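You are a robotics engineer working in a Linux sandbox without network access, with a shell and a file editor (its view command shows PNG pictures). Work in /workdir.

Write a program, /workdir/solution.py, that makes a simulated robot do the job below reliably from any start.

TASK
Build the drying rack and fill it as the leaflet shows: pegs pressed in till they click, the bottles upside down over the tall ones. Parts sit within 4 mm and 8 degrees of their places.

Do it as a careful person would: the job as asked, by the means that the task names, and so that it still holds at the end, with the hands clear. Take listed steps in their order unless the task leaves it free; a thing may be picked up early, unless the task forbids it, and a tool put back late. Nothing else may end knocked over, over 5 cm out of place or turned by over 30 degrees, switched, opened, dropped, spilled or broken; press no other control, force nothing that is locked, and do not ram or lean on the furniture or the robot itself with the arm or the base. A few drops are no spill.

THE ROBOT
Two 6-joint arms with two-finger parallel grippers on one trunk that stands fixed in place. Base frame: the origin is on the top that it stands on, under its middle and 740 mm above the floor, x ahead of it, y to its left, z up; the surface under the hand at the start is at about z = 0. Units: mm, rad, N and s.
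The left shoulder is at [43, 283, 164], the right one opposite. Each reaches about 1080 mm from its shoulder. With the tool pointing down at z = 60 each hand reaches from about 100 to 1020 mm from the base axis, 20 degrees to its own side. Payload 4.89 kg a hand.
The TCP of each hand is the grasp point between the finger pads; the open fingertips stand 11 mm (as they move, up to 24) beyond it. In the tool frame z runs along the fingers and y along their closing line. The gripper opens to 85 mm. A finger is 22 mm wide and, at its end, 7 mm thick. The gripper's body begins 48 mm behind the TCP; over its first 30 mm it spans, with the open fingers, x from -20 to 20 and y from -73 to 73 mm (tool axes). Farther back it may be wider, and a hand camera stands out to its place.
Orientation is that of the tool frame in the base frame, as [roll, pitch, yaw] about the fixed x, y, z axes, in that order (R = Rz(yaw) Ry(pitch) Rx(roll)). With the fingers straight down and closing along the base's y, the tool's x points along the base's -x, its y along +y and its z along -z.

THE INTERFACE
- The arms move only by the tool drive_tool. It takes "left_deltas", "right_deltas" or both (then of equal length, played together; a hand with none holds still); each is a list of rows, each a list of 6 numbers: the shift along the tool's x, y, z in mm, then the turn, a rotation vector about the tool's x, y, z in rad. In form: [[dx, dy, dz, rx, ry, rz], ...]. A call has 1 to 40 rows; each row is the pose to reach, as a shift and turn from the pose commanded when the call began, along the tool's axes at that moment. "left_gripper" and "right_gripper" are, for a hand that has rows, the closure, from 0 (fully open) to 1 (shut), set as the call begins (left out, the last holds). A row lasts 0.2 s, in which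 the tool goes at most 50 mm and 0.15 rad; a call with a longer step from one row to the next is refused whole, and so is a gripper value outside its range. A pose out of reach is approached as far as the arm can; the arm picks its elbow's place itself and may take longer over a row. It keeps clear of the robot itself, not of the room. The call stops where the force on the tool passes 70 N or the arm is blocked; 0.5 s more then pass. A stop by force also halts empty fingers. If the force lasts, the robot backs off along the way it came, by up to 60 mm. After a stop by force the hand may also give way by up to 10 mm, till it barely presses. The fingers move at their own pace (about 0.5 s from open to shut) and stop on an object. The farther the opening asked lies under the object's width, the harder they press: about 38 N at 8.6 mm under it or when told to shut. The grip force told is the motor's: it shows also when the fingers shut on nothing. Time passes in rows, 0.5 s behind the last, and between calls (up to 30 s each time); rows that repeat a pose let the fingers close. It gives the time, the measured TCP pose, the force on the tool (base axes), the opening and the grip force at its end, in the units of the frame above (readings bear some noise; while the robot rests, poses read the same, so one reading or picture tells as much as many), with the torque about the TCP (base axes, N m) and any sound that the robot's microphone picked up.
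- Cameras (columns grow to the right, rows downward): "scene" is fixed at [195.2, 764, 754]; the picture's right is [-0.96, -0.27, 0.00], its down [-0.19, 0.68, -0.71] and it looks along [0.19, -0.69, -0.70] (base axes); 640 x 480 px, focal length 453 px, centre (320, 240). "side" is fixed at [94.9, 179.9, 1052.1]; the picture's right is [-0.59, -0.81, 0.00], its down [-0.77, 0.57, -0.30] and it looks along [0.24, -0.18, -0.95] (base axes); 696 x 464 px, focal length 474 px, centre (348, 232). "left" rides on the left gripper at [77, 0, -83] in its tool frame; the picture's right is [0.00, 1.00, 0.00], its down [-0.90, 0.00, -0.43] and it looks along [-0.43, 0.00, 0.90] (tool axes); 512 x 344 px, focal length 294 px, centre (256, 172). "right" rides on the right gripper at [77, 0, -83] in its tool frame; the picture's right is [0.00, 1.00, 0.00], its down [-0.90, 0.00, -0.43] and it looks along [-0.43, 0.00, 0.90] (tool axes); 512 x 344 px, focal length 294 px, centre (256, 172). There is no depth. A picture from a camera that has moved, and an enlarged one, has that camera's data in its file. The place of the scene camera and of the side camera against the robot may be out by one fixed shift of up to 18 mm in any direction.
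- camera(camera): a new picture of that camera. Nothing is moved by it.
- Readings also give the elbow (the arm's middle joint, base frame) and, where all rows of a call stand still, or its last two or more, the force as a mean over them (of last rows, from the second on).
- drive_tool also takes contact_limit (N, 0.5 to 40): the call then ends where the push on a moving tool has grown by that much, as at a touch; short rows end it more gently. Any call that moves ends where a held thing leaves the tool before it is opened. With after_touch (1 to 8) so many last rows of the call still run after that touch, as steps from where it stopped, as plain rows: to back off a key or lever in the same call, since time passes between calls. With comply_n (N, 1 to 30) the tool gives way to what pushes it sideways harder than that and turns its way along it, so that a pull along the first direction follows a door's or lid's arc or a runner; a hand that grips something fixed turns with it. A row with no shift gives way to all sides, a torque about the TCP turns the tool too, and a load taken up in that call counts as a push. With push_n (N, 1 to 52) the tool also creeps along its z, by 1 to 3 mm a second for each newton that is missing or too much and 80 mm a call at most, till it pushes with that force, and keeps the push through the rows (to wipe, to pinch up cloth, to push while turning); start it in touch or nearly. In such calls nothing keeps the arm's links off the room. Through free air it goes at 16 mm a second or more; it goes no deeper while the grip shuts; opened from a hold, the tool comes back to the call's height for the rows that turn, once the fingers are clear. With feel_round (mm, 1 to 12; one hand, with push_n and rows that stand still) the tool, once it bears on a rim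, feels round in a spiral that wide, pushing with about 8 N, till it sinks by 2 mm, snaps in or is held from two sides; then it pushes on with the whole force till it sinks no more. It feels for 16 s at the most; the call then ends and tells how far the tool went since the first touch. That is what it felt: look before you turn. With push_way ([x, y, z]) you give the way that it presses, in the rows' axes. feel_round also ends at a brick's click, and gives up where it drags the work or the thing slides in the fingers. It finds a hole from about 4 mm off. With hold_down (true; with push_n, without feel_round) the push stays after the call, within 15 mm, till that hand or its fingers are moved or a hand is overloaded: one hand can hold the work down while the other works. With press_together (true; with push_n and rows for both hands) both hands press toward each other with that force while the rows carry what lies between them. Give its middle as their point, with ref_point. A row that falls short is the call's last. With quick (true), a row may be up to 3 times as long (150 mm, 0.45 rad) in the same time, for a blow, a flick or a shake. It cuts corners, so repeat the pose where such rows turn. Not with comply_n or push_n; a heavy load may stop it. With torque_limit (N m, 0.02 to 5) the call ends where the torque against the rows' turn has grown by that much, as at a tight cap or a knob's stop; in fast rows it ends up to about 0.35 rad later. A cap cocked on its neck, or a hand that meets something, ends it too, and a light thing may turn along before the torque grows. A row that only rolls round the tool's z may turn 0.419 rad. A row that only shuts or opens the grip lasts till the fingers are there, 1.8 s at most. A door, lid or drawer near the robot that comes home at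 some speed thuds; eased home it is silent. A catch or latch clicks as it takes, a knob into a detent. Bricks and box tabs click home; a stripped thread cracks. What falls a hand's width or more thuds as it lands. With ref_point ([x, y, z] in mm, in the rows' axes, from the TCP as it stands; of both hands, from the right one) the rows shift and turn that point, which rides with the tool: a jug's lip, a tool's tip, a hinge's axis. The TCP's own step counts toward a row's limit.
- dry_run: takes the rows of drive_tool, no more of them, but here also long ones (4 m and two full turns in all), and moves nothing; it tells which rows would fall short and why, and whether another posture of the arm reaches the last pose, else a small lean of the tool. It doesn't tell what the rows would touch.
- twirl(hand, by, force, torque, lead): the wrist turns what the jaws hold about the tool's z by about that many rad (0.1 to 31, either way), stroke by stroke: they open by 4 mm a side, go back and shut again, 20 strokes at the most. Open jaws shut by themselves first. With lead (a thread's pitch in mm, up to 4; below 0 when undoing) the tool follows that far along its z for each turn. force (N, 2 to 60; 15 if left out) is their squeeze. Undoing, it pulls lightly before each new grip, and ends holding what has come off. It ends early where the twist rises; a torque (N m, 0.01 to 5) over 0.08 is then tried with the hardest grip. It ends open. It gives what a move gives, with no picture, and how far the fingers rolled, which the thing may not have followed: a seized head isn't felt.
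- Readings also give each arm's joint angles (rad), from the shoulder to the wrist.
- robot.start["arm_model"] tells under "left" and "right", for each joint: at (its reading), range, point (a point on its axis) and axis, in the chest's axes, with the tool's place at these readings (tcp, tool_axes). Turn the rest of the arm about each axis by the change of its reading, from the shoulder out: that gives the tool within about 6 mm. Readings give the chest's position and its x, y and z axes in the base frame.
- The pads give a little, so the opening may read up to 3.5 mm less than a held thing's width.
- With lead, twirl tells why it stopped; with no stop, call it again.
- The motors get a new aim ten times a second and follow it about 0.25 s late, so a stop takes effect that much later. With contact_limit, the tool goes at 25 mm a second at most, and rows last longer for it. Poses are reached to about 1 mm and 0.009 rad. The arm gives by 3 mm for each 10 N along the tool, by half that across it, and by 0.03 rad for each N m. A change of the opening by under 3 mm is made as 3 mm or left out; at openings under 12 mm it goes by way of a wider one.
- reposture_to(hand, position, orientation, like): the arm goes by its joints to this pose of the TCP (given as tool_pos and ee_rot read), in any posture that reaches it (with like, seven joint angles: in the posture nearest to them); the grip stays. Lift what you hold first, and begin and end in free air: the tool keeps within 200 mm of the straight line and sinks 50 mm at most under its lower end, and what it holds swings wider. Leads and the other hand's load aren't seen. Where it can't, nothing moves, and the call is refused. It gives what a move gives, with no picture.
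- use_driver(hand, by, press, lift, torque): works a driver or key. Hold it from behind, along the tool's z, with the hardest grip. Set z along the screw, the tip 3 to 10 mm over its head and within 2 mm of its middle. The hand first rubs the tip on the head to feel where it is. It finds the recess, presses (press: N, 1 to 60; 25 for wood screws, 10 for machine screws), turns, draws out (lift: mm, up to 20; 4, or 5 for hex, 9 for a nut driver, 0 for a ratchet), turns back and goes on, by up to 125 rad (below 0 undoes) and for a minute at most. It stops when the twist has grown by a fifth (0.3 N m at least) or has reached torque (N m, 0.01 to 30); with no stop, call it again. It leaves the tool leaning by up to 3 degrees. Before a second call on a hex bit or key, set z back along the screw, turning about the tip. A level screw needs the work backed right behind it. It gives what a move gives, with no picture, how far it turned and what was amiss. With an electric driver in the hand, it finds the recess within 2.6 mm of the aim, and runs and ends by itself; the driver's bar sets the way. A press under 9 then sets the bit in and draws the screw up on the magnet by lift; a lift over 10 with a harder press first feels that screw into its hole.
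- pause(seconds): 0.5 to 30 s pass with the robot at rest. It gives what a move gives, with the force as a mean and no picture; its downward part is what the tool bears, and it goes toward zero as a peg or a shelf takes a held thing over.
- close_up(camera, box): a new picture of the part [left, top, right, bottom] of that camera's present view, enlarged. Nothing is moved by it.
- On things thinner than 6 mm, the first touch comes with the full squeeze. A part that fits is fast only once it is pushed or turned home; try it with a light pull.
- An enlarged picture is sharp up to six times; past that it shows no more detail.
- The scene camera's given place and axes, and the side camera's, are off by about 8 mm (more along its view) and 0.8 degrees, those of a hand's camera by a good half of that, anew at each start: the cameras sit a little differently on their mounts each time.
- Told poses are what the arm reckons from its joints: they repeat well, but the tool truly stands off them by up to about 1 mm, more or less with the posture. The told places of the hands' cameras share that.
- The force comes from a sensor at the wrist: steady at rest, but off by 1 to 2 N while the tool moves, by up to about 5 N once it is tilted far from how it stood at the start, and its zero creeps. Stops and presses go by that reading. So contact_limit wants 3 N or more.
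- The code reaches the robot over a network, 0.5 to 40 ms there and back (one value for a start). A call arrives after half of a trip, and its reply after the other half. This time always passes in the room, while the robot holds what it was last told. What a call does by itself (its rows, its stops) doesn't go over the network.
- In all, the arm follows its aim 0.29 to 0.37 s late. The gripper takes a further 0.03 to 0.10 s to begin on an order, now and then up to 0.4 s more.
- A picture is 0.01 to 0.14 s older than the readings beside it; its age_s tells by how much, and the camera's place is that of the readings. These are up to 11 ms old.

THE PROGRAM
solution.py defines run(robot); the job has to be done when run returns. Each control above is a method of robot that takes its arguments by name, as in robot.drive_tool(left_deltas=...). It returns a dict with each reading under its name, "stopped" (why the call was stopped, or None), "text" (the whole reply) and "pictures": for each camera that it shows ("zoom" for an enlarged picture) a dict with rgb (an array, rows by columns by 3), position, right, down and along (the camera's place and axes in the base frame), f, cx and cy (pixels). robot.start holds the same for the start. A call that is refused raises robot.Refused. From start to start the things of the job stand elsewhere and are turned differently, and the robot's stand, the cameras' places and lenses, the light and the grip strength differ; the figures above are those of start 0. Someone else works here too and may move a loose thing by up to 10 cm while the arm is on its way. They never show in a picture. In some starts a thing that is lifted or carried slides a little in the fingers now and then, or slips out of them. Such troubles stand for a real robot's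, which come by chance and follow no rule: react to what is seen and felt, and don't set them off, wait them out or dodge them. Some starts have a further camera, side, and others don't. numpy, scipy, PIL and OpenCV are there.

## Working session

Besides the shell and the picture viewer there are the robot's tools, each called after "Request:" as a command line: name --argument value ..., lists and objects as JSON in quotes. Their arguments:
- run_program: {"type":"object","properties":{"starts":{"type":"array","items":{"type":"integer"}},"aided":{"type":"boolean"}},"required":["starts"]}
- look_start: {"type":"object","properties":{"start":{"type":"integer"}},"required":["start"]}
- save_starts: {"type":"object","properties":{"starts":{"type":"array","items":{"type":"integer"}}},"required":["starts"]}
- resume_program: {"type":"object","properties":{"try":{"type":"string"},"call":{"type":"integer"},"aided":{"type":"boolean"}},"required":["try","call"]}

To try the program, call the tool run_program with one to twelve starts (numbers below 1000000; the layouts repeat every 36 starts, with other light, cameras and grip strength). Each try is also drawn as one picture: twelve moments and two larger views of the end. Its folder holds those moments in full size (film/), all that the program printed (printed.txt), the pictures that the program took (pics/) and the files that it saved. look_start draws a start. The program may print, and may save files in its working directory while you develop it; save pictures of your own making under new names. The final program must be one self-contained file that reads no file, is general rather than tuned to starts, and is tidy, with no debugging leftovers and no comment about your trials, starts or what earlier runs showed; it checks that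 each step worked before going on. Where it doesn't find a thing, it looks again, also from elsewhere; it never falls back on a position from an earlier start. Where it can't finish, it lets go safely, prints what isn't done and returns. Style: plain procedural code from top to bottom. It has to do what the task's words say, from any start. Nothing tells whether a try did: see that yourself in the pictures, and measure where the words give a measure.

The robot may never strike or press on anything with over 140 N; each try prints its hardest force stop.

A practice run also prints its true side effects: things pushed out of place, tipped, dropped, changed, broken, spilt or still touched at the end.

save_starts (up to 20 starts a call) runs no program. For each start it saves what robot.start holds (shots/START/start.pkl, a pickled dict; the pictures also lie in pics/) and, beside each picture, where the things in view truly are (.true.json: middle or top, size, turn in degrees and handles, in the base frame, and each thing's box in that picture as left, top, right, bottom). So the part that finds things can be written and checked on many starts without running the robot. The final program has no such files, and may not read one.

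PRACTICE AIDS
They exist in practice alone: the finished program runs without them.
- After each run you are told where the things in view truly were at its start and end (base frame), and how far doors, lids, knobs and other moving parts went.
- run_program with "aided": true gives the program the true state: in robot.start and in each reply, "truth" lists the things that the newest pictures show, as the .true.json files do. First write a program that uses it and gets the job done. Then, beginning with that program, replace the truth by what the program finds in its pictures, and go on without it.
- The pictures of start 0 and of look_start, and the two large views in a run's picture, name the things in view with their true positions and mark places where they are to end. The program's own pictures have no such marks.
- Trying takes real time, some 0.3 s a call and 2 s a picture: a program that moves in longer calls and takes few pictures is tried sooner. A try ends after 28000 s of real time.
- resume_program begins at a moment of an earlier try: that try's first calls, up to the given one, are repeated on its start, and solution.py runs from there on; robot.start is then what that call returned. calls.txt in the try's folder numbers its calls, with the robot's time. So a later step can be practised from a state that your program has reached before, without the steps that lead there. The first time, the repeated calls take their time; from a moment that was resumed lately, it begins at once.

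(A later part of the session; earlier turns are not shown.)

```bash
cd /workdir; cat dev/p6_handling.py
```

```text
# ---------------------------------------------------------------- looking round

def look_at(hand, thing):
    if thing["kind"] == "deck":
        return wide_view(hand)
    return near_view(hand, corners(part_solids(thing)[0]))


def unlike(views):
    """A dislike for camera poses that are turned like those of these views."""
    def dislike(lenses):
        turns = [np.linalg.norm(steps(view["mount"], lenses)[1], axis=1) for view in views]
        return 8 * np.maximum(1.6 - np.min(turns, 0), 0) if views else 0
    return dislike


def look_round():
    """Scan one part of the table after another, beginning where a part was last lost."""
    spots, lost, job["lost"] = SEARCH_SPOTS, job["lost"], None
    if lost is not None:
        spots = [lost[:2]] + sorted(spots, key=lambda spot: np.linalg.norm(spot - lost[:2]))
    for tilt, (x, y) in itertools.product((0, 35, 55), spots):
        for hand in HANDS if y > 0 else HANDS[::-1]:
            if look_from(hand, (x, y, 0), 430, tilt):
                scan(wide_view(hand))
                yield
                break


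def survey(least, kinds):
    """Look round till the place of every part of these kinds is known."""
    needed = collections.Counter(kind for kind, _ in STEPS if kind in kinds)
    for count, _ in zip(range(1, 2 * len(SEARCH_SPOTS)), look_round()):
        things = job["things"] + [load for load in job["load"].values() if load]
        if count >= least and not needed - collections.Counter(thing["kind"] for thing in things):
            break


def look_closely(hand, thing):
    """Look at a loose part from the side, and make sure which way round it is."""
    axis = thing["pose"][:3, 2]
    if look_from(hand, place_of(thing), 230, 35, lambda lenses: 6 * np.abs(lenses[:, :3, 2] @ axis)):
        scan(wide_view(hand))
    if thing["kind"] == "holder" and look_from(hand, place_of(thing), 230, 45,
                                               lambda lenses: -12 * np.abs(lenses[:, :3, 2] @ axis)):
        scan(wide_view(hand))
    if thing["views"]:
        thing.update(right_way_round(thing, thing["views"]))


def find_workplace():
    """Find the tray with both cameras, and from it the board, the furniture and the leaflet."""
    job["fixtures"] = [box(np.eye(4), spans) for spans in UNEXPLORED]
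    views, trays = [], []
    for hand in HANDS:
        spots = [(330, -mirror(hand)[1] * y) for y in (150, 0, -150, 350, -350)]
        while spots:
            if look_from(hand, np.r_[spots.pop(0), 0], 500, 0):
                view = wide_view(hand)
                tray = find_tray(view)
                if tray is not None:
                    balance_colours(view, tray)
                    views.append(view)
                    trays.append(tray)
                    break
    if not trays:
        raise Trouble("the tray was not found")
    tray = fit(trays[0], views, (10, 6, 4), (30, 30, 4, 0.001))
    tray["pose"][2, 3] = 0
    set_fixtures(tray["pose"])
    job["things"] = [tray]
    leaflet = find_leaflet(views, tray)
    if leaflet is None:
        job["fixtures"].append(box(tray["pose"], ((205, 410), (-330, 330), (0, 285))))
    else:
        job["things"].append(leaflet)
    for view in views:
        scan(view)


def calibrate(hand):
    """Learn how a camera sits on its mount from views of the deck from all round."""
    deck, views, before = known("deck")[0], [], job["correction"][hand]
    for distance, tilt in ((250, 0), (250, 30), (250, 30), (380, 0), (250, 30), (300, 15), (280, 30)):
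        if look_from(hand, place_of(deck), distance, tilt, unlike(views)):
            views.append(wide_view(hand))
        if len(views) > 3:
            doubt = (30, 30, 10, 0.05) if "views" in deck else (30, 30, 0.25, 0.001)
            found = fit(deck, views, (12, 10, 8, 5, 3, 2, 1.2, 1.2), doubt, calibrating=True)
            views = [view for view in views if fit(found, [view], (1.2,))["match"] > 0.65]
            if len(views) > 3:
                deck.update(found)
                job["calibrated"].add(hand)
                return
            job["correction"][hand] = before
    if "views" in deck:
        forget(deck)
    raise Trouble(f"the {hand} camera could not be calibrated")


def measure_tray(hand):
    tray = known("tray")[0]
    for distance in (300, 350, 400):
        if look_from(hand, place_of(tray), distance, 0):
            found = fit(tray, [wide_view(hand)], (12, 8, 5, 3, 2, 1.2), (30, 30, 0.1, 0.001))
            if is_clear(found):
                tray.update(found)
                set_fixtures(tray["pose"])
                return


# ---------------------------------------------------------------- handling

def carried_over(pose, old, new):
    """A pose that goes along with a part from its old pose to its new one, but not with a spin of a round part."""
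    ends = [thing["pose"] for thing in (old, new)]
    if new["kind"] != "deck":
        ends[1] = frame(ends[1][:3, 3], ends[1][:3, 2], ends[0][:3, 0])
    return ends[1] @ np.linalg.inv(ends[0]) @ pose


def agrees(one, other, mm, degrees):
    """Whether two poses of a part are that near to each other."""
    shift, rotation = steps(one["pose"], other["pose"])
    apart = angle(one["pose"][:3, 2], other["pose"][:3, 2])
    return np.linalg.norm(shift) < mm and (np.degrees(np.linalg.norm(rotation)) if one["kind"] == "deck" else apart) < degrees


def is_gripped(hand, kind, grip):
    """Whether the fingers hold a part. The soft seal is told by its spring alone, as its width gives."""
    if kind == "seal":
        return job["now"][hand + "_grip_force"] > 0.7 and gap(hand) < WIDTH[kind] + 3
    return -4.5 < gap(hand) - width_in(kind, grip) < 3


def close_on(hand, pose, kind, grip):
    """Shut the fingers if they have reached their pose; tells whether they hold the part."""
    if np.linalg.norm((tool(hand) - pose)[:3, 3]) > 3:
        return False
    drive(hand, [tool(hand)] * 5, max(width_in(kind, grip) - SQUEEZE[kind], 0))
    return is_gripped(hand, kind, grip)


def in_grip(hand, thing):
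    """The pose of a part in the frame of the tool, where the pads have brought it into the middle between them."""
    grip = np.linalg.inv(tool(hand)) @ thing["pose"]
    if thing["kind"] == "deck":
        return grip
    return frame(grip[:3, 3] * (1, 0, 1), grip[:3, 2] * ((0, 1, 0) if abs(grip[1, 2]) > 0.7 else (1, 0, 1)))


def note_grip(hand, thing):
    job["load"][hand] = {"kind": thing["kind"], "grip": in_grip(hand, thing)}


def lose(thing, why):
    """Give up what is known of the place of a part."""
    forget(thing)
    job["lost"] = place_of(thing)
    raise Trouble(f"the {thing['kind']} {why}")


def check_hold(hand):
    part = held(hand)
    if not is_gripped(hand, part["kind"], job["load"][hand]["grip"]):
        job["load"][hand] = None
        lose(part, f"has slipped out of the {hand} hand")


def find_in_hand(hand, views):
    """The part that a hand holds, wherever it may have slid between the pads; or None."""
    expected, pivot = held(hand), tool(hand) @ turn(0 * Z, 12 * Z)
    best = fit(expected, views, (6, 4, 3, 2, 1.2, 1.2), (10, 10, 10, 0.2))
    for swing, slide in itertools.product((0, -0.3, 0.3, -0.6, 0.6), (0, 10, 20)):
        if best["match"] > 0.65:
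            break
        pose = shifted(pivot @ turn(swing * Y) @ np.linalg.inv(pivot) @ expected["pose"], -slide * Z)
        found = fit(dict(expected, pose=pose), views, (8, 6, 4, 3, 2, 1.2, 1.2), (10, 10, 10, 0.2))
        best = found if found["match"] > best["match"] + 0.03 else best
    return best if best["match"] > 0.45 else None


def check_grip(hand, closely=False):
    """Make sure that a part has not slid in the fingers. If in doubt, the other hand looks at it from the side."""
    check_hold(hand)
    expected, watcher = held(hand), OTHER[hand]
    if expected["kind"] == "seal":
        return
    views = [look_at(hand, expected)]
    found = fit(expected, views, (4, 2, 1.2, 1.2), (2, 2, 2, 0.05))
    if expected["kind"] != "deck":
        mm, degrees = (1.3, 1.5) if expected["kind"] in TIGHT else (2, 3)
        if not closely and found["match"] > 0.55 and agrees(expected, found, mm, degrees):
            return
        across = tool(hand)[:3, 1]
        if look_from(watcher, place_of(expected), 220, 65, lambda lenses: -8 * np.abs(lenses[:, :3, 2] @ across)):
            views.append(near_view(watcher, corners(part_solids(expected)[0]), 30))
    found = find_in_hand(hand, views)
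    if found is None:
        lay_aside(hand)
        raise Trouble(f"it is not clear how the {expected['kind']} lies in the {hand} hand")
    note_grip(hand, found)
    if not agrees(expected, held(hand), 2.5, 3):
        raise Trouble(f"the {expected['kind']} has slid in the {hand} hand")


def in_the_way(kind, target):
    """The loose parts of a kind that lie where one of them is to go."""
    solids, balls = part_solids({"kind": kind, "pose": target}), part_balls({"kind": kind})
    return [part for part in loose(kind) if (distances(apply(part["pose"], balls[:, :3]), solids) < balls[:, 3]).any()]


def way_to_clear(thing, target):
    """A loose part that keeps the hands from another, and the way to take it away; or None."""
    def distance(other):
        return np.linalg.norm(place_of(other) - place_of(thing))

    kept, neighbours = job["things"], sorted((other for other in loose() if 0 < distance(other) < 170), key=distance)
    for count, other in enumerate(neighbours, 1):
        forget(other)
        if plan(thing, target) is not None:
            job["things"] = kept
            ways = ((obstacle, plan(obstacle, None)) for obstacle in neighbours[:count][::-1])
            return next((entry for entry in ways if entry[1] is not None), None)
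    job["things"] = kept
    return None


def choose(kind, target):
    """A loose part of a kind, or else one that is in its way, and how to take it. The table is searched if need be."""
    for count, _ in enumerate(itertools.chain([None], look_round())):
        parts, last_resort = in_the_way(kind, target) or loose(kind), None
        for thing in sorted(parts, key=lambda thing: np.linalg.norm(place_of(thing) - target[:3, 3])):
            settle(thing)
            way = plan(thing, target)
            if way is not None and way["use"] != "lay aside":
                return thing, way
            last_resort = last_resort or way and (thing, way)
        for thing in parts if count else ():
            last_resort = last_resort or way_to_clear(thing, target)
        if last_resort:
            return last_resort
        job["tried"] = []
        for thing in parts:
            forget(thing)
            job["lost"] = place_of(thing)
    raise Impasse(f"no {kind} was found that can be taken")


def choose_with_care(kind, seat):
    """The same, after the hand that is to take the part has had a close look at it."""
    thing, way = choose(kind, place_for(kind, seat))
    for _ in range(4):
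        seen, hand = thing, way["hand"]
        if hand not in job["calibrated"]:
            calibrate(hand)
        if kind == "deck":
            measure_tray(hand)
        look_closely(hand, thing)
        if not any(part is seen for part in loose()):
            lose(seen, "is no longer where it was")
        thing, way = choose(kind, place_for(kind, seat))
        if thing is seen and way["hand"] == hand:
            break
    return thing, way


def take(needed, seat):
    """Pick up the part that is needed next."""
    thing, way = choose_with_care(needed, seat)
    kind, hand, pose, planned = thing["kind"], way["hand"], way["pose"], dict(thing)
    views, before = [view for view in thing["views"] if view["hand"] == hand][-2:], {id(part) for part in loose()}
    job["tried"].append(way)
    way["blame"] = 1
    travel(hand, way["joints"][-1], way["opening"], way["parked"])
    scan(wide_view(hand))
    new = [solid for part in loose() if id(part) not in before for solid in part_solids(part)]
    if leeway(hand, way["joints"], way["opening"], new)[:, 0].min() < 0:
        raise Trouble(f"something is in the way to the {kind}")
    for is_near in (False, True):
        path = lead_in(pose, way["rise"])
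        halfway = np.argmax(np.linalg.norm((path - pose)[:, :3, 3], axis=1) > 45)
        if is_near:
            creep(hand, path[:halfway - 1:-1])
        views.append(look_at(hand, thing))
        if fit(thing, views[-1:], (4, 2, 1.5), (4, 4, 3, 0.1))["match"] < 0.5:
            lose(thing, "is no longer where it was")
        thing.update(fit(thing, views, (3, 2, 1.2, 1.2)), views=views[-2:])
        pose = carried_over(way["pose"], planned, thing)
    if "peg" in kind:
        thing.update(right_way_round(thing, views))
    if not agrees(planned, thing, 4, 8):
        way["blame"] = 0.4
        raise Trouble(f"the {kind} lies otherwise than it seemed")
    path = lead_in(pose, way["rise"])
    align(hand, path[halfway])
    creep(hand, path[halfway - 1::-1])
    if not close_on(hand, pose, kind, way["grip"]):
        set_gap(hand, way["opening"])
        creep(hand, lead_in(tool(hand), way["rise"])[1:-1], 15)
        lose(thing, "was missed by the fingers")
    way["blame"] = 0.5
    forget(thing)
    note_grip(hand, thing)
    move(hand, lead_in(tool(hand), way["rise"])[1:])
    check_hold(hand)


def hand_over(giver, meeting):
    """Pass a part to the other hand."""
    taker, kind = OTHER[giver], job["load"][giver]["kind"]
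    travel(giver, meeting["giver"], None, aside(giver, meeting["giver"], gap(giver)))
    travel(taker, meeting["taker"], meeting["opening"])
    check_hold(giver)
    expected = held(giver)
    found = find_in_hand(giver, [look_at(giver, expected), look_at(taker, expected)])
    if found is None or not agrees(expected, found, 4, 5):
        check_grip(giver, closely=True)
        raise Trouble(f"the {kind} was not clearly seen in the {giver} hand")
    found["pose"] = frame(place_of(found), (tool(giver) @ in_grip(giver, found))[:3, 2])
    pose = carried_over(tool(giver) @ meeting["relative"], expected, found)
    align(taker, shifted(pose, -55 * pose[:3, 2]))
    creep(taker, [pose])
    check_hold(giver)
    if not close_on(taker, pose, kind, meeting["grip"]):
        set_gap(taker, meeting["opening"])
        move(taker, [shifted(pose, -70 * pose[:3, 2])])
        raise Trouble(f"the {taker} hand has missed the {kind}")
    note_grip(taker, found)
    job["load"][giver] = None
    set_gap(giver, meeting["opening"])
    move(giver, [shifted(tool(giver), -70 * tool(giver)[:3, 2])])
    check_hold(taker)


def let_go(hand, opening):
    """Open the fingers and draw them away."""
    kind, job["load"][hand] = job["load"][hand]["kind"], None
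    set_gap(hand, opening)
    path = lead_in(tool(hand), LEAD_IN[kind])
    creep(hand, path[1:-3], 15)
    move(hand, path[-3:])


def lay_aside(hand):
    """Put a part down on a free spot, from where it can be taken afresh."""
    part = held(hand)
    way = way_to_lay_aside(hand, part["kind"], job["load"][hand]["grip"])
    if way is None:
        raise Trouble(f"there is no room to put the {part['kind']} down")
    travel(hand, way["joints"][-1], None, way["parked"])
    creep(hand, list(lead_in(way["pose"], 40)[::-1]) + [shifted(way["pose"], -3 * Z)], 4)
    check_hold(hand)
    job["lost"] = place_of(held(hand))
    let_go(hand, way["opening"])


# ---------------------------------------------------------------- putting parts in

def place_for(kind, seat):
    """The pose of a part in the finished rack."""
    if kind == "deck":
        return shifted(known("tray")[0]["pose"], DECK_LEVEL * Z)
    return known("deck")[0]["pose"] @ frame((*seat, LENGTH[kind] / 2 + 3 * (kind == "brush")))


def is_placed(kind, seat):
    return any(thing.get("seat") == seat for thing in known(kind))


def note_placed(kind, seat):
    pose = place_for(kind, seat)
    for thing in in_the_way(kind, pose):
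        forget(thing)
    job["things"].append({"kind": kind, "pose": pose, "seat": seat})
    job["tried"] = []


def refit_deck(view):
    """The deck has a little play in the tray, and takes the parts on it along. It may also have been lifted out."""
    deck = known("deck")[0]
    level = fit(deck, [view], (5, 3, 2, 1.2), (3, 3, 0.1, 0.001))
    free = fit(deck, [view], (12, 10, 8, 5, 3, 2, 1.2), (20, 20, 8, 0.1))
    is_lifted = is_clear(free) and free["match"] > level["match"] + 0.15 and not agrees(level, free, 3, 1.5)
    if is_lifted or level["match"] > 0.5 and level["in sight"] > 0.15:
        deck.update(free if is_lifted else level)
        for part in job["things"]:
            if "seat" in part and part is not deck:
                part["pose"] = place_for(part["kind"], part["seat"])
    if is_lifted:
        del deck["seat"]
        deck["views"] = [view]
        raise Trouble("the deck has come out of the tray")


def is_seated(kind, seat, view):
    """Whether a part shows upright in its place."""
    if kind == "deck":
        deck = {"kind": kind, "pose": place_for(kind, seat)}
        found = fit(deck, [view], (6, 4, 2, 1.2, 1.2), (4, 4, 0.1, 0.001))
        return found["match"] > 0.62 and found["in sight"] > 0.25 and agrees(deck, found, 8, 3)
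    refit_deck(view)
    part = {"kind": kind, "pose": place_for(kind, seat)}
    found = fit(part, [view], (4, 2, 1.2, 1.2), (4, 4, 0.3, 0.005))
    return found["match"] > 0.5 and found["in sight"] > 0.25 and agrees(part, found, 3, 3)


def press(hand, force, over=None, **options):
    """Push the tool straight down with a force. The arm gives way sideways under it, unless it is kept over a point."""
    pose = tool(hand)
    offset = np.zeros(3) if over is None else (over - pose[:3, 3]) * (1, 1, 0)
    rows = [shifted(pose, min(row / 3, 1) * offset) for row in range(1, 7)]
    drive(hand, rows, push_n=force, push_way=(-pose[2, :3]).tolist(), **options)


def press_home(hand, over):
    """Press ever harder till there is a click or the fingers slide down the peg, and then ease off."""
    lowest, deck = tool(hand)[2, 3] - DETENT - 5, part_solids(known("deck")[0])
    for force in (17, 24, 31, 38, 45, 52):
        if not job["clicked"] and tool(hand)[2, 3] > lowest and finger_room(tool(hand)[None], gap(hand), deck)[0] > 1:
            press(hand, force, over)
    for force in (14, 3):
        press(hand, force, over)


def press_on_top(hand, peg):
    """Right a peg that stands loose in its socket, and press it home with the tips of the shut fingers."""
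    half, views = LENGTH[peg["kind"]] / 2, [look_at(hand, peg)]
    if look_from(hand, place_of(peg), 230, 35, unlike(views)):
        views.append(look_at(hand, peg))
    foot = shifted(peg["pose"], (DETENT - half) * Z)
    poses = foot @ turn(np.r_[0 * ROUND[:1], 0.25 * ROUND[::4]]) @ frame(half * Z)
    fits = [fit(dict(peg, pose=pose), views, (6, 4, 3, 2, 1.2), (4, 4, 1, 0.2)) for pose in poses]
    found = max(fits, key=lambda thing: thing["match"])
    top, home = apply(found["pose"], [half * Z])[0], place_of(peg) + half * Z
    for heading in sorted(ROUND, key=lambda heading: -heading @ tool(hand)[:3, 0]) if found["match"] > 0.4 else ():
        path = lead_in(frame(top + fingertip(0) * Z, -Z, heading), 25)
        way = reaches(hand, path, 0.0, room_solids())
        if way is not None:
            set_gap(hand, 0)
            travel(hand, way[0][-1], None, way[1])
            align(hand, path[-4])
            if not creep(hand, [shifted(path[0], -(DETENT + 3) * Z)]):
                press(hand, 5)
                press(hand, 5, home)
                press_home(hand, home)
            move(hand, lead_in(tool(hand), 25)[-4:])
            break


def push_in(hand, pose):
    """Press a peg into its socket, which the tool has reached at this pose; tells whether the stud has entered.

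    A stud that bears on the rim of the hole is pushed toward its middle, and the tool goes along with that.
    """
    job["clicked"], unloaded = False, force_on(hand)
    creep(hand, [shifted(pose, -4 * Z)])
    over = touch = tool(hand)[:3, 3]

    def has_entered():
        check_hold(hand)
        return tool(hand)[2, 3] < max(pose[2, 3] + STUD_ENTERED, touch[2] - 1)

    for force in (10, 10, 14):
        press(hand, force, over)
        if has_entered():
            break
        over = over + np.clip(0.5 * (force_on(hand) - unloaded), -1, 1)
    else:
        press(hand, 10, feel_round=2)
        press(hand, 3)
        over = tool(hand)[:3, 3]
        press(hand, 20, over)
        press(hand, 3, over)
    is_beside = tool(hand)[2, 3] < pose[2, 3] + 1 or np.linalg.norm((over - touch)[:2]) > 4.5
    if not job["clicked"] and (is_beside or not has_entered()):
        return False
    press_home(hand, over)
    return True


def lower(hand, pose):
    """Lower a part into its place, which the tool has reached at this pose; tells whether it has gone in."""
    kind = job["load"][hand]["kind"]
    creep(hand, [shifted(pose, -4 * Z)])
    check_hold(hand)
    if kind in TIGHT and tool(hand)[2, 3] > pose[2, 3] + SEATED[kind]:
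        press(hand, 10, feel_round=4)
        press(hand, 3)
    return tool(hand)[2, 3] < pose[2, 3] + SEATED[kind]


def put(hand, seat, way):
    """Bring the part that a hand holds to its place, let it go, and make sure that it sits there."""
    kind = job["load"][hand]["kind"]
    travel(hand, way["joints"][-1], None, way["parked"])
    check_grip(hand, closely="balked" in job["load"][hand])
    if kind != "deck":
        refit_deck(wide_view(hand))
    part = {"kind": kind, "pose": place_for(kind, seat), "seat": seat}
    pose = carried_over(way["pose"], {"pose": way["pose"] @ job["load"][hand]["grip"]}, part)
    path = lead_in(pose, LEAD_IN[kind])
    move(hand, path[:-5:-1])
    align(hand, path[-4])
    if not (push_in if "peg" in kind else lower)(hand, pose):
        job["load"][hand]["balked"] = True
        move(hand, lead_in(tool(hand), LEAD_IN[kind])[-4:])
        lose(part, "does not go into its place")
    let_go(hand, way["opening"])
    if "peg" in kind:
        for _ in range(2):
            if not job["clicked"]:
                press_on_top(hand, part)
        is_done = job["clicked"]
    else:
        is_done = (is_seated(kind, seat, wide_view(hand))
                   or look_from(hand, place_of(part), 260, 30) and is_seated(kind, seat, wide_view(hand)))
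    if not is_done:
        lose(part, "does not sit as it should")
    note_placed(kind, seat)


# ---------------------------------------------------------------- the job

def withdraw():
    """After a trouble, bring the hands up and take note of a part that has slipped out."""
    for hand in HANDS:
        if job["load"][hand] is not None:
            check_hold(hand)
    for hand in HANDS:
        if tool(hand)[2, 3] < 110:
            creep(hand, lead_in(tool(hand), 40)[1:], 15)


def advance(kind, seat):
    """Do the next thing that brings a part of a kind nearer to its seat."""
    if job["lost"] is not None:
        survey(1, [kind])
    hand = next((hand for hand in HANDS if job["load"][hand] is not None), None)
    target = place_for(kind, seat)
    if hand is None:
        has_fallen_in = "peg" not in kind and in_the_way(kind, target) and all(
            look_from(watcher, target[:3, 3], 260, 20) and is_seated(kind, seat, wide_view(watcher))
            for watcher in sorted(job["calibrated"]))
        return note_placed(kind, seat) if has_fallen_in else take(kind, seat)
    load = job["load"][hand]
    if load["kind"] != kind or in_the_way(kind, target) or width_in(kind, load["grip"]) != WIDTH[kind]:
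        return lay_aside(hand)
    if angle(load["grip"][:3, 2], -Z) < MOST_PITCH[kind] + 5:
        way = next(ways_to_put(hand, kind, load["grip"], target), None)
        if way is not None:
            return put(hand, seat, way)
    meeting = None if kind in RINGS + ("deck",) else way_to_hand_over(hand, kind, load["grip"], target)
    return lay_aside(hand) if meeting is None else hand_over(hand, meeting)


def attempt(step, *arguments):
    """Try a step; tells whether it went without trouble."""
    try:
        if job["troubled"]:
            withdraw()
        job["troubled"] = False
        step(*arguments)
    except (Trouble, job["robot"].Refused) as trouble:
        print(f"Trouble: {trouble}.")
        job["troubled"] = True
    return not job["troubled"]


def persist(step, *arguments):
    if not any(attempt(step, *arguments) for _ in range(4)):
        raise Impasse("a step has failed again and again")


def undone(steps_to_do=STEPS):
    return [step for step in steps_to_do if not is_placed(*step)]


def install(steps_to_do):
    """Work on the first step that is not done, till all are."""
    tries = collections.Counter()
    while undone(steps_to_do):
        step = undone(steps_to_do)[0]
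        tries[step] += 1
        if tries[step] > 24:
            raise Impasse(f"the {step[0]} could not be put in")
        attempt(advance, *step)


def inspect():
    """Look at the rack from several sides. A part that shows in its place in none of the views counts as lost."""
    doubtful, views = [part for part in job["things"] if "seat" in part and part["kind"] not in TIGHT[:3]], []
    for hand in HANDS * 3:
        if doubtful and look_from(hand, place_of(known("deck")[0]) + 30 * Z, 300, 30, unlike(views)):
            views.append(wide_view(hand))
            doubtful = [part for part in doubtful if not is_seated(part["kind"], part["seat"], views[-1])]
    for part in doubtful:
        forget(part)
        job["lost"] = place_of(part)


def clear_hands():
    """Put down what is still held, and park the arms."""
    for hand in HANDS:
        if job["load"][hand] is not None:
            lay_aside(hand)
    for hand in HANDS:
        travel(hand, PARKED[0])


def build():
    persist(find_workplace)
    install(STEPS[:1])
    for hand in HANDS:
        persist(calibrate, hand)
    persist(survey, 8, SEATS)
    for _ in range(3):
        install(STEPS)
        persist(inspect)
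        if not undone():
            break


def run(robot):
    job.clear()
    job.update(robot=robot, now=robot.start, things=[], fixtures=[], lost=None, tried=[], clicked=False,
               troubled=False, calibrated=set(), load=dict.fromkeys(HANDS), random=np.random.default_rng(0),
               correction=dict.fromkeys(HANDS, np.eye(4)), balance=dict.fromkeys(HANDS, np.ones(3)),
               focal={hand: robot.start["pictures"][hand]["f"] for hand in HANDS})
    try:
        build()
    except Impasse as impasse:
        print(f"Stopping: {impasse}.")
    if not any(attempt(clear_hands) for _ in range(4)):
        print("Not done: the hands are not clear.")
    print(f"Not in place: {', '.join(kind for kind, _ in undone())}." if undone() else "The rack is built and filled.")
```

```bash
cd /workdir; cat dev/p5_planning.py dev/p2_motion.py
```

```text
# ---------------------------------------------------------------- choosing how to look, grip and hand over

def viewpoint(hand, point, distance, tilt, dislike=None):
    """A posture from which a hand camera sees a point, and one for the other arm; or None.

    The line of sight is about tilt degrees off the vertical. dislike gives a cost for poses of the camera.
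    """
    tilts = np.unique(np.clip(tilt + np.array([-15, 0, 15, 30]), 0, 80))
    choices = [(lean, np.sin(np.radians(lean)) * way + np.cos(np.radians(lean)) * Z, heading)
               for lean in tilts for way in ROUND[::2 if lean else 24] for heading in ROUND[::2]]
    lenses = np.array([frame(point + distance * sight, -sight, heading) for _, sight, heading in choices]) @ turn(-0.1 * X)
    joints = inverse(hand, lenses @ np.linalg.inv(CAMERA))
    costs = effort(posture(hand), joints) + np.abs([choice[0] - tilt for choice in choices]) / 6
    costs = np.where(in_range(joints), costs + (dislike(lenses) if dislike else 0), np.inf)
    order = np.argsort(costs)[:np.isfinite(costs).sum()]
    shares, room = np.linspace(0.1, 1 - 30 / distance, 14), room_solids()
    rays = lenses[:, None, :3, 3] + shares[:, None] * (point - lenses[:, None, :3, 3])
    postures = [posture(OTHER[hand])] + (PARKED if job["load"][OTHER[hand]] is None else [])
    for parked in postures:
        other = other_arm(hand, parked)
        for some in np.array_split(order, len(order) // 40 + 1):
            limbs = forward(hand, joints[some])[1]
            arms = [limb_distances(rays[some], limbs[:, i]) - LIMB_RADII[i] for i in range(5)]
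            some = some[(np.min(arms + [distances(rays[some], other[0])], 0) > 30 * shares).all(1)
                        & (distances(rays[some], room + other[1]) > 0).all(1)] if len(some) else some
            if len(some):
                free = leeway(hand, joints[some], FULL_GAP, room, other, travelling=True)
                good = (free[:, :4].min(1) >= 0) & (free[:, 4] > -40)
                if good.any():
                    return joints[some[good][0]], parked
    return None


def look_from(hand, point, distance, tilt, dislike=None):
    """Turn a hand camera to a point; tells whether that could be done."""
    found = None if job["load"][hand] else viewpoint(hand, np.array(point, float), distance, tilt, dislike)
    return found is not None and try_travel(hand, found[0], FULL_GAP, found[1])


@functools.lru_cache(None)
def grips(kind):
    """Ways to hold a part: its poses in the tool frame, and for each how poor the hold is, the angle in degrees
    by which the tool is off the top of the part, and how much of the top is left free."""
    tip = fingertip(WIDTH[kind])
    if kind == "deck":
        poses = np.array([frame((0, 0, tip + height), -Z, side * Y) for height in (9, 15, 20) for side in (1, -1)])
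        return poses @ turn(0 * Z, -np.mean(TAB[0]) * X), np.arange(6) // 2, np.zeros(6), np.zeros(6)
    if kind == "seal":
        poses = np.array([frame((0, 0, tip - depth), -Z) for depth in (2.7, 2.0)])
        return poses, np.array([0, 4]), np.zeros(2), np.zeros(2)
    length, (low, high) = LENGTH[kind], SHANK[kind]
    pitches = np.array([0, 180] + [side * pitch for pitch in (15, 30, 45, 55, 65, 78, 90, 102, 115, 125, 135, 150, 165)
                                   for side in (1, -1)])
    depths = np.r_[-4:6, 7, 10, 14, 18] if RADIUS[kind] < 8 else np.r_[0:5, 6, 9, 12, 15, 18, 22]
    choices = np.array(list(itertools.product(pitches, np.arange(0, length + 1, max(length // 16, 2)), depths)), float)
    pitch, height, depth = choices.T
    axes = np.outer(np.sin(np.radians(pitch)), X) - np.outer(np.cos(np.radians(pitch)), Z)
    places = np.outer(tip - depth, Z) + (length / 2 - height)[:, None] * axes
    _, first = np.unique(np.column_stack([pitch, places]).round(), axis=0, return_index=True)
    poses = turn(np.outer(np.pi - np.radians(pitch[first]), Y), places[first])
    heights = np.arange(low + 0.25, high, 0.5)
    line = apply(poses, np.outer(heights - length / 2, Z))
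    covered = (np.abs(line[..., 0]) < 10.5) & (line[..., 2] < tip - 0.7) & (line[..., 2] > tip - 36)
    bite, middle = covered.sum(1) / 2, (covered * heights).sum(1) / np.maximum(covered.sum(1), 1)
    inside = np.where(covered, np.minimum(tip - line[..., 2], 11 - np.abs(line[..., 0])), 0).max(1)
    mean_depth = (covered * (tip - line[..., 2])).sum(1) / np.maximum(covered.sum(1), 1)
    local = np.linalg.inv(poses)
    palm = palm_room(local, WIDTH[kind], part_solids({"kind": kind, "pose": np.eye(4)}))
    free_top = length / 2 - apply(local, finger_points(WIDTH[kind])[:, :3])[..., 2].max(1)
    poor = (2.5 * np.maximum(1 - bite / min(high - low, 26), 0) + np.abs(middle - length / 2) / 60
            + 2 * np.maximum(1 - inside / min(0.7 * RADIUS[kind], 10), 0) + 2.5 * np.maximum(3 - mean_depth, 0))
    good = (bite >= LEAST_BITE[kind]) & (inside > 2.2) & (palm > 1)
    return poses[good], poor[good], np.abs(pitch[first][good]), free_top[good]


def end_grips(kind):
    """The same for ways to hold a short part by its two ends, which only serve to move it elsewhere."""
    side, offset, depth = np.array(list(itertools.product((1, -1), np.arange(-9, 10, 1.5), np.arange(1.5, 8, 0.5)))).T
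    places = np.outer(offset, X) + np.outer(fingertip(LENGTH[kind]) - depth, Z)
    poses = turn(np.outer(side * np.pi / 2, X), places)
    return poses, (offset / 7) ** 2 + np.abs(6 - depth) / 2, np.full(len(side), 90.0), np.zeros(len(side))


def width_in(kind, grip):
    """The width of a part between the pads."""
    return LENGTH[kind] if abs(grip[1, 2]) > 0.7 else WIDTH[kind]


def lead_in(pose, rise):
    """Poses of the tool from a part's place outward: straight up first, then back along the tool."""
    ups = np.array([up * Z for up in np.linspace(0, rise, int(rise / 16) + 2)])
    backs = rise * Z - np.outer(np.linspace(0, max(115 - rise, 20), 4)[1:], pose[:3, 2])
    return np.array([shifted(pose, offset) for offset in np.r_[ups, backs]])


def reaches(hand, poses, opening, room):
    """The postures of an arm along these poses, and one for the other arm; or None if it cannot go there."""
    joints = inverse(hand, poses)
    if in_range(joints).all() and leeway(hand, joints, opening, room).min() >= 0:
        parked = aside(hand, joints, opening)
        if parked is not None:
            return joints, parked
    return None


def finger_room(poses, opening, solids):
    """How far the fingers at each pose are from the solids."""
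    return distances(apply(poses, finger_points(opening)[:, :3]), solids).min(1)


def palm_room(poses, opening, solids):
    """The same for the rest of the gripper."""
    balls = hand_balls(opening)
    return (distances(apply(poses, balls[:, :3]), solids) - balls[:, 3]).min(1)


def spins(kind, count=24):
    return turn(np.outer(np.arange(1 if kind == "deck" else count) * 2 * np.pi / count, Z))


def ways_to_put(hand, kind, grip, target):
    """How a hand can bring a part that it holds to its place, the best way first."""
    room, poses = room_solids(), target @ spins(kind) @ np.linalg.inv(grip)
    joints = inverse(hand, poses)
    for play_room in (8, 4.5):
        opening = WIDTH[kind] + play_room
        spare = finger_room(shifted(poses, 1.5 * Z), opening + 6, room)
        costs = np.where(in_range(joints), effort(posture(hand), joints) - 0.5 * np.minimum(spare, 3), np.inf)
        for index in np.argsort(costs)[:np.isfinite(costs).sum()]:
            found = reaches(hand, shifted(lead_in(poses[index], LEAD_IN[kind]), 1.0 * Z), opening, room)
            if found is not None:
                yield {"pose": poses[index], "opening": opening, "joints": found[0], "parked": found[1]}


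def ways_to_take(thing, play_room, by_ends):
    """Grips on a lying or standing part that leave the fingers room, with the hand, the use and the cost of each."""
    kind, room, axis = thing["kind"], room_solids(but=thing), thing["pose"][:3, 2]
    holds, poor, pitch, free_top = end_grips(kind) if by_ends else grips(kind)
    heading = Z if abs(axis[2]) < 0.9 else (thing["pose"] if kind == "deck" else job["board"])[:3, 0]
    is_cornered = distances(thing["pose"][None, :3, 3], FEET)[0] < 50
    poses = frame(place_of(thing), axis, heading) @ spins(kind, 72 if is_cornered else 24)
    poses = poses[:, None] @ np.linalg.inv(holds)
    lean = np.degrees(np.arccos(np.clip(-poses[..., 2, 2], -1, 1)))
    spin, hold = np.nonzero((lean < (72 if is_cornered else 62)) & (np.abs(poses[..., 2, 1]) < (0.6 if kind not in RINGS else 0.3)))
    width = width_in(kind, holds[0])
    tips = [(x, y, fingertip(width)) for x in (-11, 11) for y in (-width / 2, width / 2)]
    low = distances(apply(poses[spin, hold], tips), room + FEET).min(1) < 0
    spin, hold = spin[~low], hold[~low]
    poses, lean, opening = poses[spin, hold], lean[spin, hold], width + play_room
    cramped = (play_room < 8) + (0.4 * np.maximum(6 - finger_room(poses, opening, FEET), 0) if is_cornered else 0)
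    wanted_top = min(0.4 * LENGTH.get(kind, np.inf), 40)
    uses = {"put": np.where(pitch <= MOST_PITCH[kind], (pitch / 22) ** 2, np.inf),
            "hand over": np.where(free_top > 0.7 * wanted_top, 4 + 5 * np.maximum(1 - free_top / wanted_top, 0), np.inf),
            "lay aside": np.full(len(holds), 30.0)}
    groups = spin * 1000 + np.unique(holds[:, :3, 2].round(2), axis=0, return_inverse=True)[1].ravel()[hold]
    spare, options = np.full(len(poses), np.nan), []
    for use, extra in uses.items():
        costs = poor[hold] + extra[hold] + cramped + (lean / 30) ** 2 + 6 * poses[:, 2, 1] ** 2
        order = np.argsort(costs)[:np.isfinite(costs).sum()]
        for group in np.unique(groups[order]):
            members = order[groups[order] == group]
            for some in np.array_split(members, len(members) // 12 + 1):
                new = some[np.isnan(spare[some])]
                if len(new):
                    tight = np.min([finger_room(poses[new], opening, room + FEET), palm_room(poses[new], opening, FEET),
                                    palm_room(poses[new], opening, room) - 3], 0) < 1
                    spare[new] = np.where(tight, -1, finger_room(shifted(poses[new], 3 * Z), opening + 5, room))
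                if (spare[some] > -1).any():
                    total = np.where(spare[some] > -1, costs[some] - 0.3 * np.minimum(spare[some], 2), np.inf)
                    options.append((total.min(), use, poses[some[np.argmin(total)]], holds[hold[some[np.argmin(total)]]]))
                    break
    ways = []
    for hand in HANDS if options else ():
        joints = inverse(hand, np.array([option[2] for option in options]))
        strains = 0.25 * effort(PARKED[0], joints) + 10 * np.maximum(0.9 - joints[:, 2], 0)
        ways += [{"cost": cost + strain, "use": use, "pose": pose, "grip": grip, "hand": hand, "opening": opening}
                 for (cost, use, pose, grip), strain, fine in zip(options, strains, in_range(joints)) if fine]
    return ways


def way_to_hand_over(giver, kind, grip, target):
    """Where and how the other hand can take a part over, so that it can then put it in; or None."""
    taker, opening = OTHER[giver], WIDTH[kind] + 10
    holds, poor, pitch, _ = [column[grips(kind)[2] <= min(MOST_PITCH[kind], 45)] for column in grips(kind)]
    relative = ((grip @ spins(kind, 8))[:, None] @ np.linalg.inv(holds)).reshape(-1, 4, 4)
    holds, crossed = np.tile(holds, (8, 1, 1)), np.abs(relative[:, 1, 1])
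    order = np.argsort(np.tile(poor + (pitch / 15) ** 2, 8) + 0.5 * crossed)
    giving = gripper_solids(np.eye(4), WIDTH[kind] + 4) + gripper_solids(np.eye(4), opening)
    random, room, tried = job["random"], room_solids(), []
    backs = turn(0 * ROUND[:4], np.outer([0, -20, -45, -70], Z))
    for some in np.array_split(order, len(order) // 150 + 1):
        some = some[finger_room(relative[some], opening - 4, giving) > 2.5]
        for index in some[palm_room(relative[some], opening, giving) > 5] if len(some) else ():
            if len(tried) > 7:
                return None
            if any(np.allclose(relative[index, :3, :3], earlier, atol=0.01) for earlier in tried):
                continue
            tried.append(relative[index, :3, :3])
            put = next(ways_to_put(taker, kind, holds[index], target), None)
            if put is None:
                continue
            places = random.uniform((270, -200, 230), (470, 200, 420), (5000, 3))
            poses = turn(Rotation.random(5000, random).as_rotvec(), places) @ np.linalg.inv(grip)
            mine, yours = inverse(giver, poses), inverse(taker, poses @ relative[index])
            costs = effort(PARKED[0], mine) + effort(put["joints"][-1], yours)
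            costs = np.where(in_range(mine) & in_range(yours), costs, np.inf)
            for pose in poses[np.argsort(costs)[:min(np.isfinite(costs).sum(), 40)]]:
                mine, yours = inverse(giver, pose @ backs), inverse(taker, pose @ relative[index] @ backs)
                if not (in_range(mine - 0.08) & in_range(mine + 0.08) & in_range(yours - 0.08) & in_range(yours + 0.08)).all():
                    continue
                free = np.r_[leeway(giver, mine, opening, room, other_arm(giver, yours[0], opening)),
                             leeway(taker, yours, opening, room, other_arm(taker, mine[0], opening))]
                if free[:, 0].min() > 15 and free[:, 1:3].min() > 5 and free[:, 3].min() > 0:
                    return {"giver": mine[0], "taker": yours[-1], "grip": holds[index], "opening": opening,
                            "relative": relative[index]}
    return None


def way_to_lay_aside(hand, kind, grip):
    """How a hand can put a part down on a free piece of the board, as steadily as its grip allows; or None."""
    room, opening = room_solids(), width_in(kind, grip) + 8
    spots = apply(job["board"], [(x, y, BOARD[2][1]) for x in range(-70, 141, 15) for y in range(-350, 351, 25)])
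    clearance = distances(spots + 12 * Z, [solid for solid in room if solid[2] + solid[14] > 7])
    half = np.hypot(*DECK_HALF) if kind == "deck" else LENGTH[kind] / 2 + RADIUS[kind]
    spots = spots[np.argsort(np.abs(spots[:, 1]) / 10 - np.minimum(clearance, half + 50))[:12]]
    slopes = {"deck": (90,), "collar": (90, -90), "seal": (90, -90), "holder": (90, -90, 0), "bottle": (90, -90, 0)}
    for slope in np.radians(slopes.get(kind, (0,)) + ((20, -20, 40, -40, 60, -60) if kind != "deck" else ())):
        axes = np.cos(slope) * ROUND[::2] + np.sin(slope) * Z
        parts = np.array([frame(0 * Z, axis, Z if abs(slope) < 1.5 else way) for axis, way in zip(axes, ROUND[::2])])
        poses = (parts[:, None] @ spins(kind, 24 if abs(slope) < 1.5 else 1) @ np.linalg.inv(grip)).reshape(-1, 4, 4)
        poses = poses[np.argsort(poses[:, 2, 2])[:min((poses[:, 2, 2] < -0.55).sum(), 24)]]
        height = DECK_THICKNESS if kind == "deck" else LENGTH[kind] / 2 * abs(np.sin(slope)) + RADIUS[kind] * np.cos(slope)
        for spot, pose in itertools.product(spots, poses):
            lowest = apply(pose, finger_points(opening - 8)[:, :3])[:, 2].min()
            pose = shifted(pose, spot + max(height, -lowest) * Z)
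            found = reaches(hand, shifted(lead_in(pose, 40), 2 * Z), opening, room)
            if found is not None:
                return {"pose": pose, "opening": opening, "joints": found[0], "parked": found[1]}
    return None


def has_failed(way):
    """Whether much the same way to take a part is to blame for too many troubles."""
    return sum(tried["blame"] for tried in job["tried"] if tried["hand"] == way["hand"]
               and np.allclose(tried["pose"][:3], way["pose"][:3], atol=(0.1, 0.1, 0.1, 20))) >= 1


def plan(thing, target):
    """The best way to take a part such that it can be brought to its target, or else laid aside; or None."""
    kind, room, fallback, tries = thing["kind"], room_solids(but=thing), None, 0
    for by_ends in (False, True) if kind == "yellow peg" else (False,):
        ways = ways_to_take(thing, 8, by_ends) + ways_to_take(thing, 4.5, by_ends)
        ways = [way for way in ways if target is not None or way["use"] == "lay aside"]
        for way in sorted(ways, key=lambda way: way["cost"]):
            if way["use"] == "hand over" and tries > 20 or way["use"] == "lay aside" and fallback or has_failed(way):
                continue
            for way["rise"] in (LEAD_IN[kind], 4) if distances(way["pose"][None, :3, 3], FEET) < 40 else (LEAD_IN[kind],):
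                found = reaches(way["hand"], lead_in(way["pose"], way["rise"]), way["opening"], room)
                if found is not None:
                    break
            else:
                continue
            way["joints"], way["parked"] = found
            if way["use"] == "lay aside":
                fallback = way
                continue
            tries += way["use"] == "hand over"
            kept = job["things"]
            forget(thing)
            if way["use"] == "put":
                onward = next(ways_to_put(way["hand"], kind, way["grip"], target), None)
            else:
                onward = way_to_hand_over(way["hand"], kind, way["grip"], target)
            job["things"] = kept
            if onward is not None:
                return way
    return fallback
# ---------------------------------------------------------------- moving

def drive(hand, poses, opening=None, **options):
    """Play poses as rows; tells why the call stopped, or None."""
    options[hand + "_deltas"] = np.hstack(steps(tool(hand), np.array(poses))).tolist()
    if opening is not None:
        options[hand + "_gripper"] = float(np.clip(1 - opening / FULL_GAP, 0, 1))
    job["now"] = job["robot"].drive_tool(**options)
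    job["clicked"] |= "snap" in job["now"]["text"] or "click" in job["now"]["text"]
    return job["now"]["stopped"]


def play(hand, poses, opening=None):
    """Follow poses through free air; tells whether the tool has arrived."""
    poses = list(poses) + [poses[-1]] * 2
    while poses:
        poses[:1] = straight(tool(hand), poses[0], 48)
        too_far = np.linalg.norm(steps(tool(hand), np.array(poses[:40]))[1], axis=1) > 2.9
        count = np.argmax(too_far) if too_far.any() else len(too_far)
        rows, poses = poses[:count], poses[count:]
        stopped = drive(hand, rows, opening)
        if stopped:
            raise Trouble(f"the {hand} arm was stopped: {stopped}")
        shift, rotation = steps(tool(hand), rows[-1])
        if np.linalg.norm(shift) > 8 or np.linalg.norm(rotation) > 0.06:
            return False
    return True


def move(hand, poses, opening=None):
    """Go straight from one pose to the next."""
    poses = [tool(hand)] + list(poses)
    if not play(hand, np.concatenate([straight(a, b) for a, b in zip(poses, poses[1:])]), opening):
        raise Trouble(f"the {hand} arm fell short of its goal")


def align(hand, pose):
    """Move to a pose, and take out what error is left."""
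    for _ in range(4):
        shift, rotation = steps(tool(hand), pose)
        if np.linalg.norm(shift) > 0.5 or np.linalg.norm(rotation) > 0.005:
            move(hand, [pose])


def follow(hand, goal, opening=None):
    """Move an arm to a posture along a free way, at the pace that the rows allow; tells whether it got there."""
    way = find_way(hand, goal, max(gap(hand), opening or 0))
    if way is None:
        return False
    exact = inverse(hand, tool(hand))
    way[0] = exact if np.isfinite(exact).all() else way[0]
    fine = np.concatenate([np.linspace(a, b, int(effort(a, b) * 60) + 2) for a, b in zip(way, way[1:])])
    poses = forward(hand, fine)[0]
    shifts, rotations = steps(poses[:-1], poses[1:])
    pace = np.maximum(np.linalg.norm(shifts, axis=1) / 47, np.linalg.norm(rotations, axis=1) / 0.14)
    rows = np.r_[0, np.cumsum(np.maximum(pace, np.abs(np.diff(fine, axis=0)).max(1) / 0.2))]
    marks = np.linspace(0, rows[-1], int(rows[-1]) + 2)[1:]
    return play(hand, forward(hand, np.column_stack([np.interp(marks, rows, q) for q in fine.T]))[0], opening)


def try_travel(hand, goal, opening=None, parked=None):
    """Bring an arm to a posture, and tell whether it got there.

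    The other arm is first brought to its own, and parked if it still bars the way.
    """
    other = OTHER[hand]
    postures = [posture(other) if parked is None else parked] + (PARKED if job["load"][other] is None else [])
    for parked in postures:
        if is_spared(hand, goal, parked, opening or gap(hand), -3):
            ready = (effort(posture(other), parked) < 0.1
                     or is_spared(other, parked, posture(hand), gap(other), -3) and follow(other, parked)
                     or follow(hand, PARKED[0]) and follow(other, parked))
            if ready and follow(hand, goal, opening):
                return True
    return False


def travel(hand, goal, opening=None, parked=None):
    if not try_travel(hand, goal, opening, parked):
        raise Trouble(f"there is no free way for the {hand} arm")


def is_spared(hand, joints, parked, opening, least=0):
    """Whether these postures of an arm keep clear of the other arm in its posture."""
    return leeway(hand, joints, opening, [], other_arm(hand, parked), job["load"][hand])[:, 2:4].min() >= least


def aside(hand, joints, opening):
    """A posture of the other arm that leaves room for these postures: its present one or a parked one; or None."""
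    postures = [posture(OTHER[hand])] + PARKED
    return next((parked for parked in postures if is_spared(hand, joints, parked, opening)), None)


def set_gap(hand, opening):
    drive(hand, [tool(hand)] * 2, opening)


def creep(hand, poses, limit=5.0):
    """Move slowly through poses, up to a touch; tells whether there was none."""
    poses = [tool(hand)] + list(poses)
    rows = np.concatenate([straight(a, b, 4.5) for a, b in zip(poses, poses[1:])])
    return not any(drive(hand, rows[first:first + 40], contact_limit=limit) for first in range(0, len(rows), 40))
```

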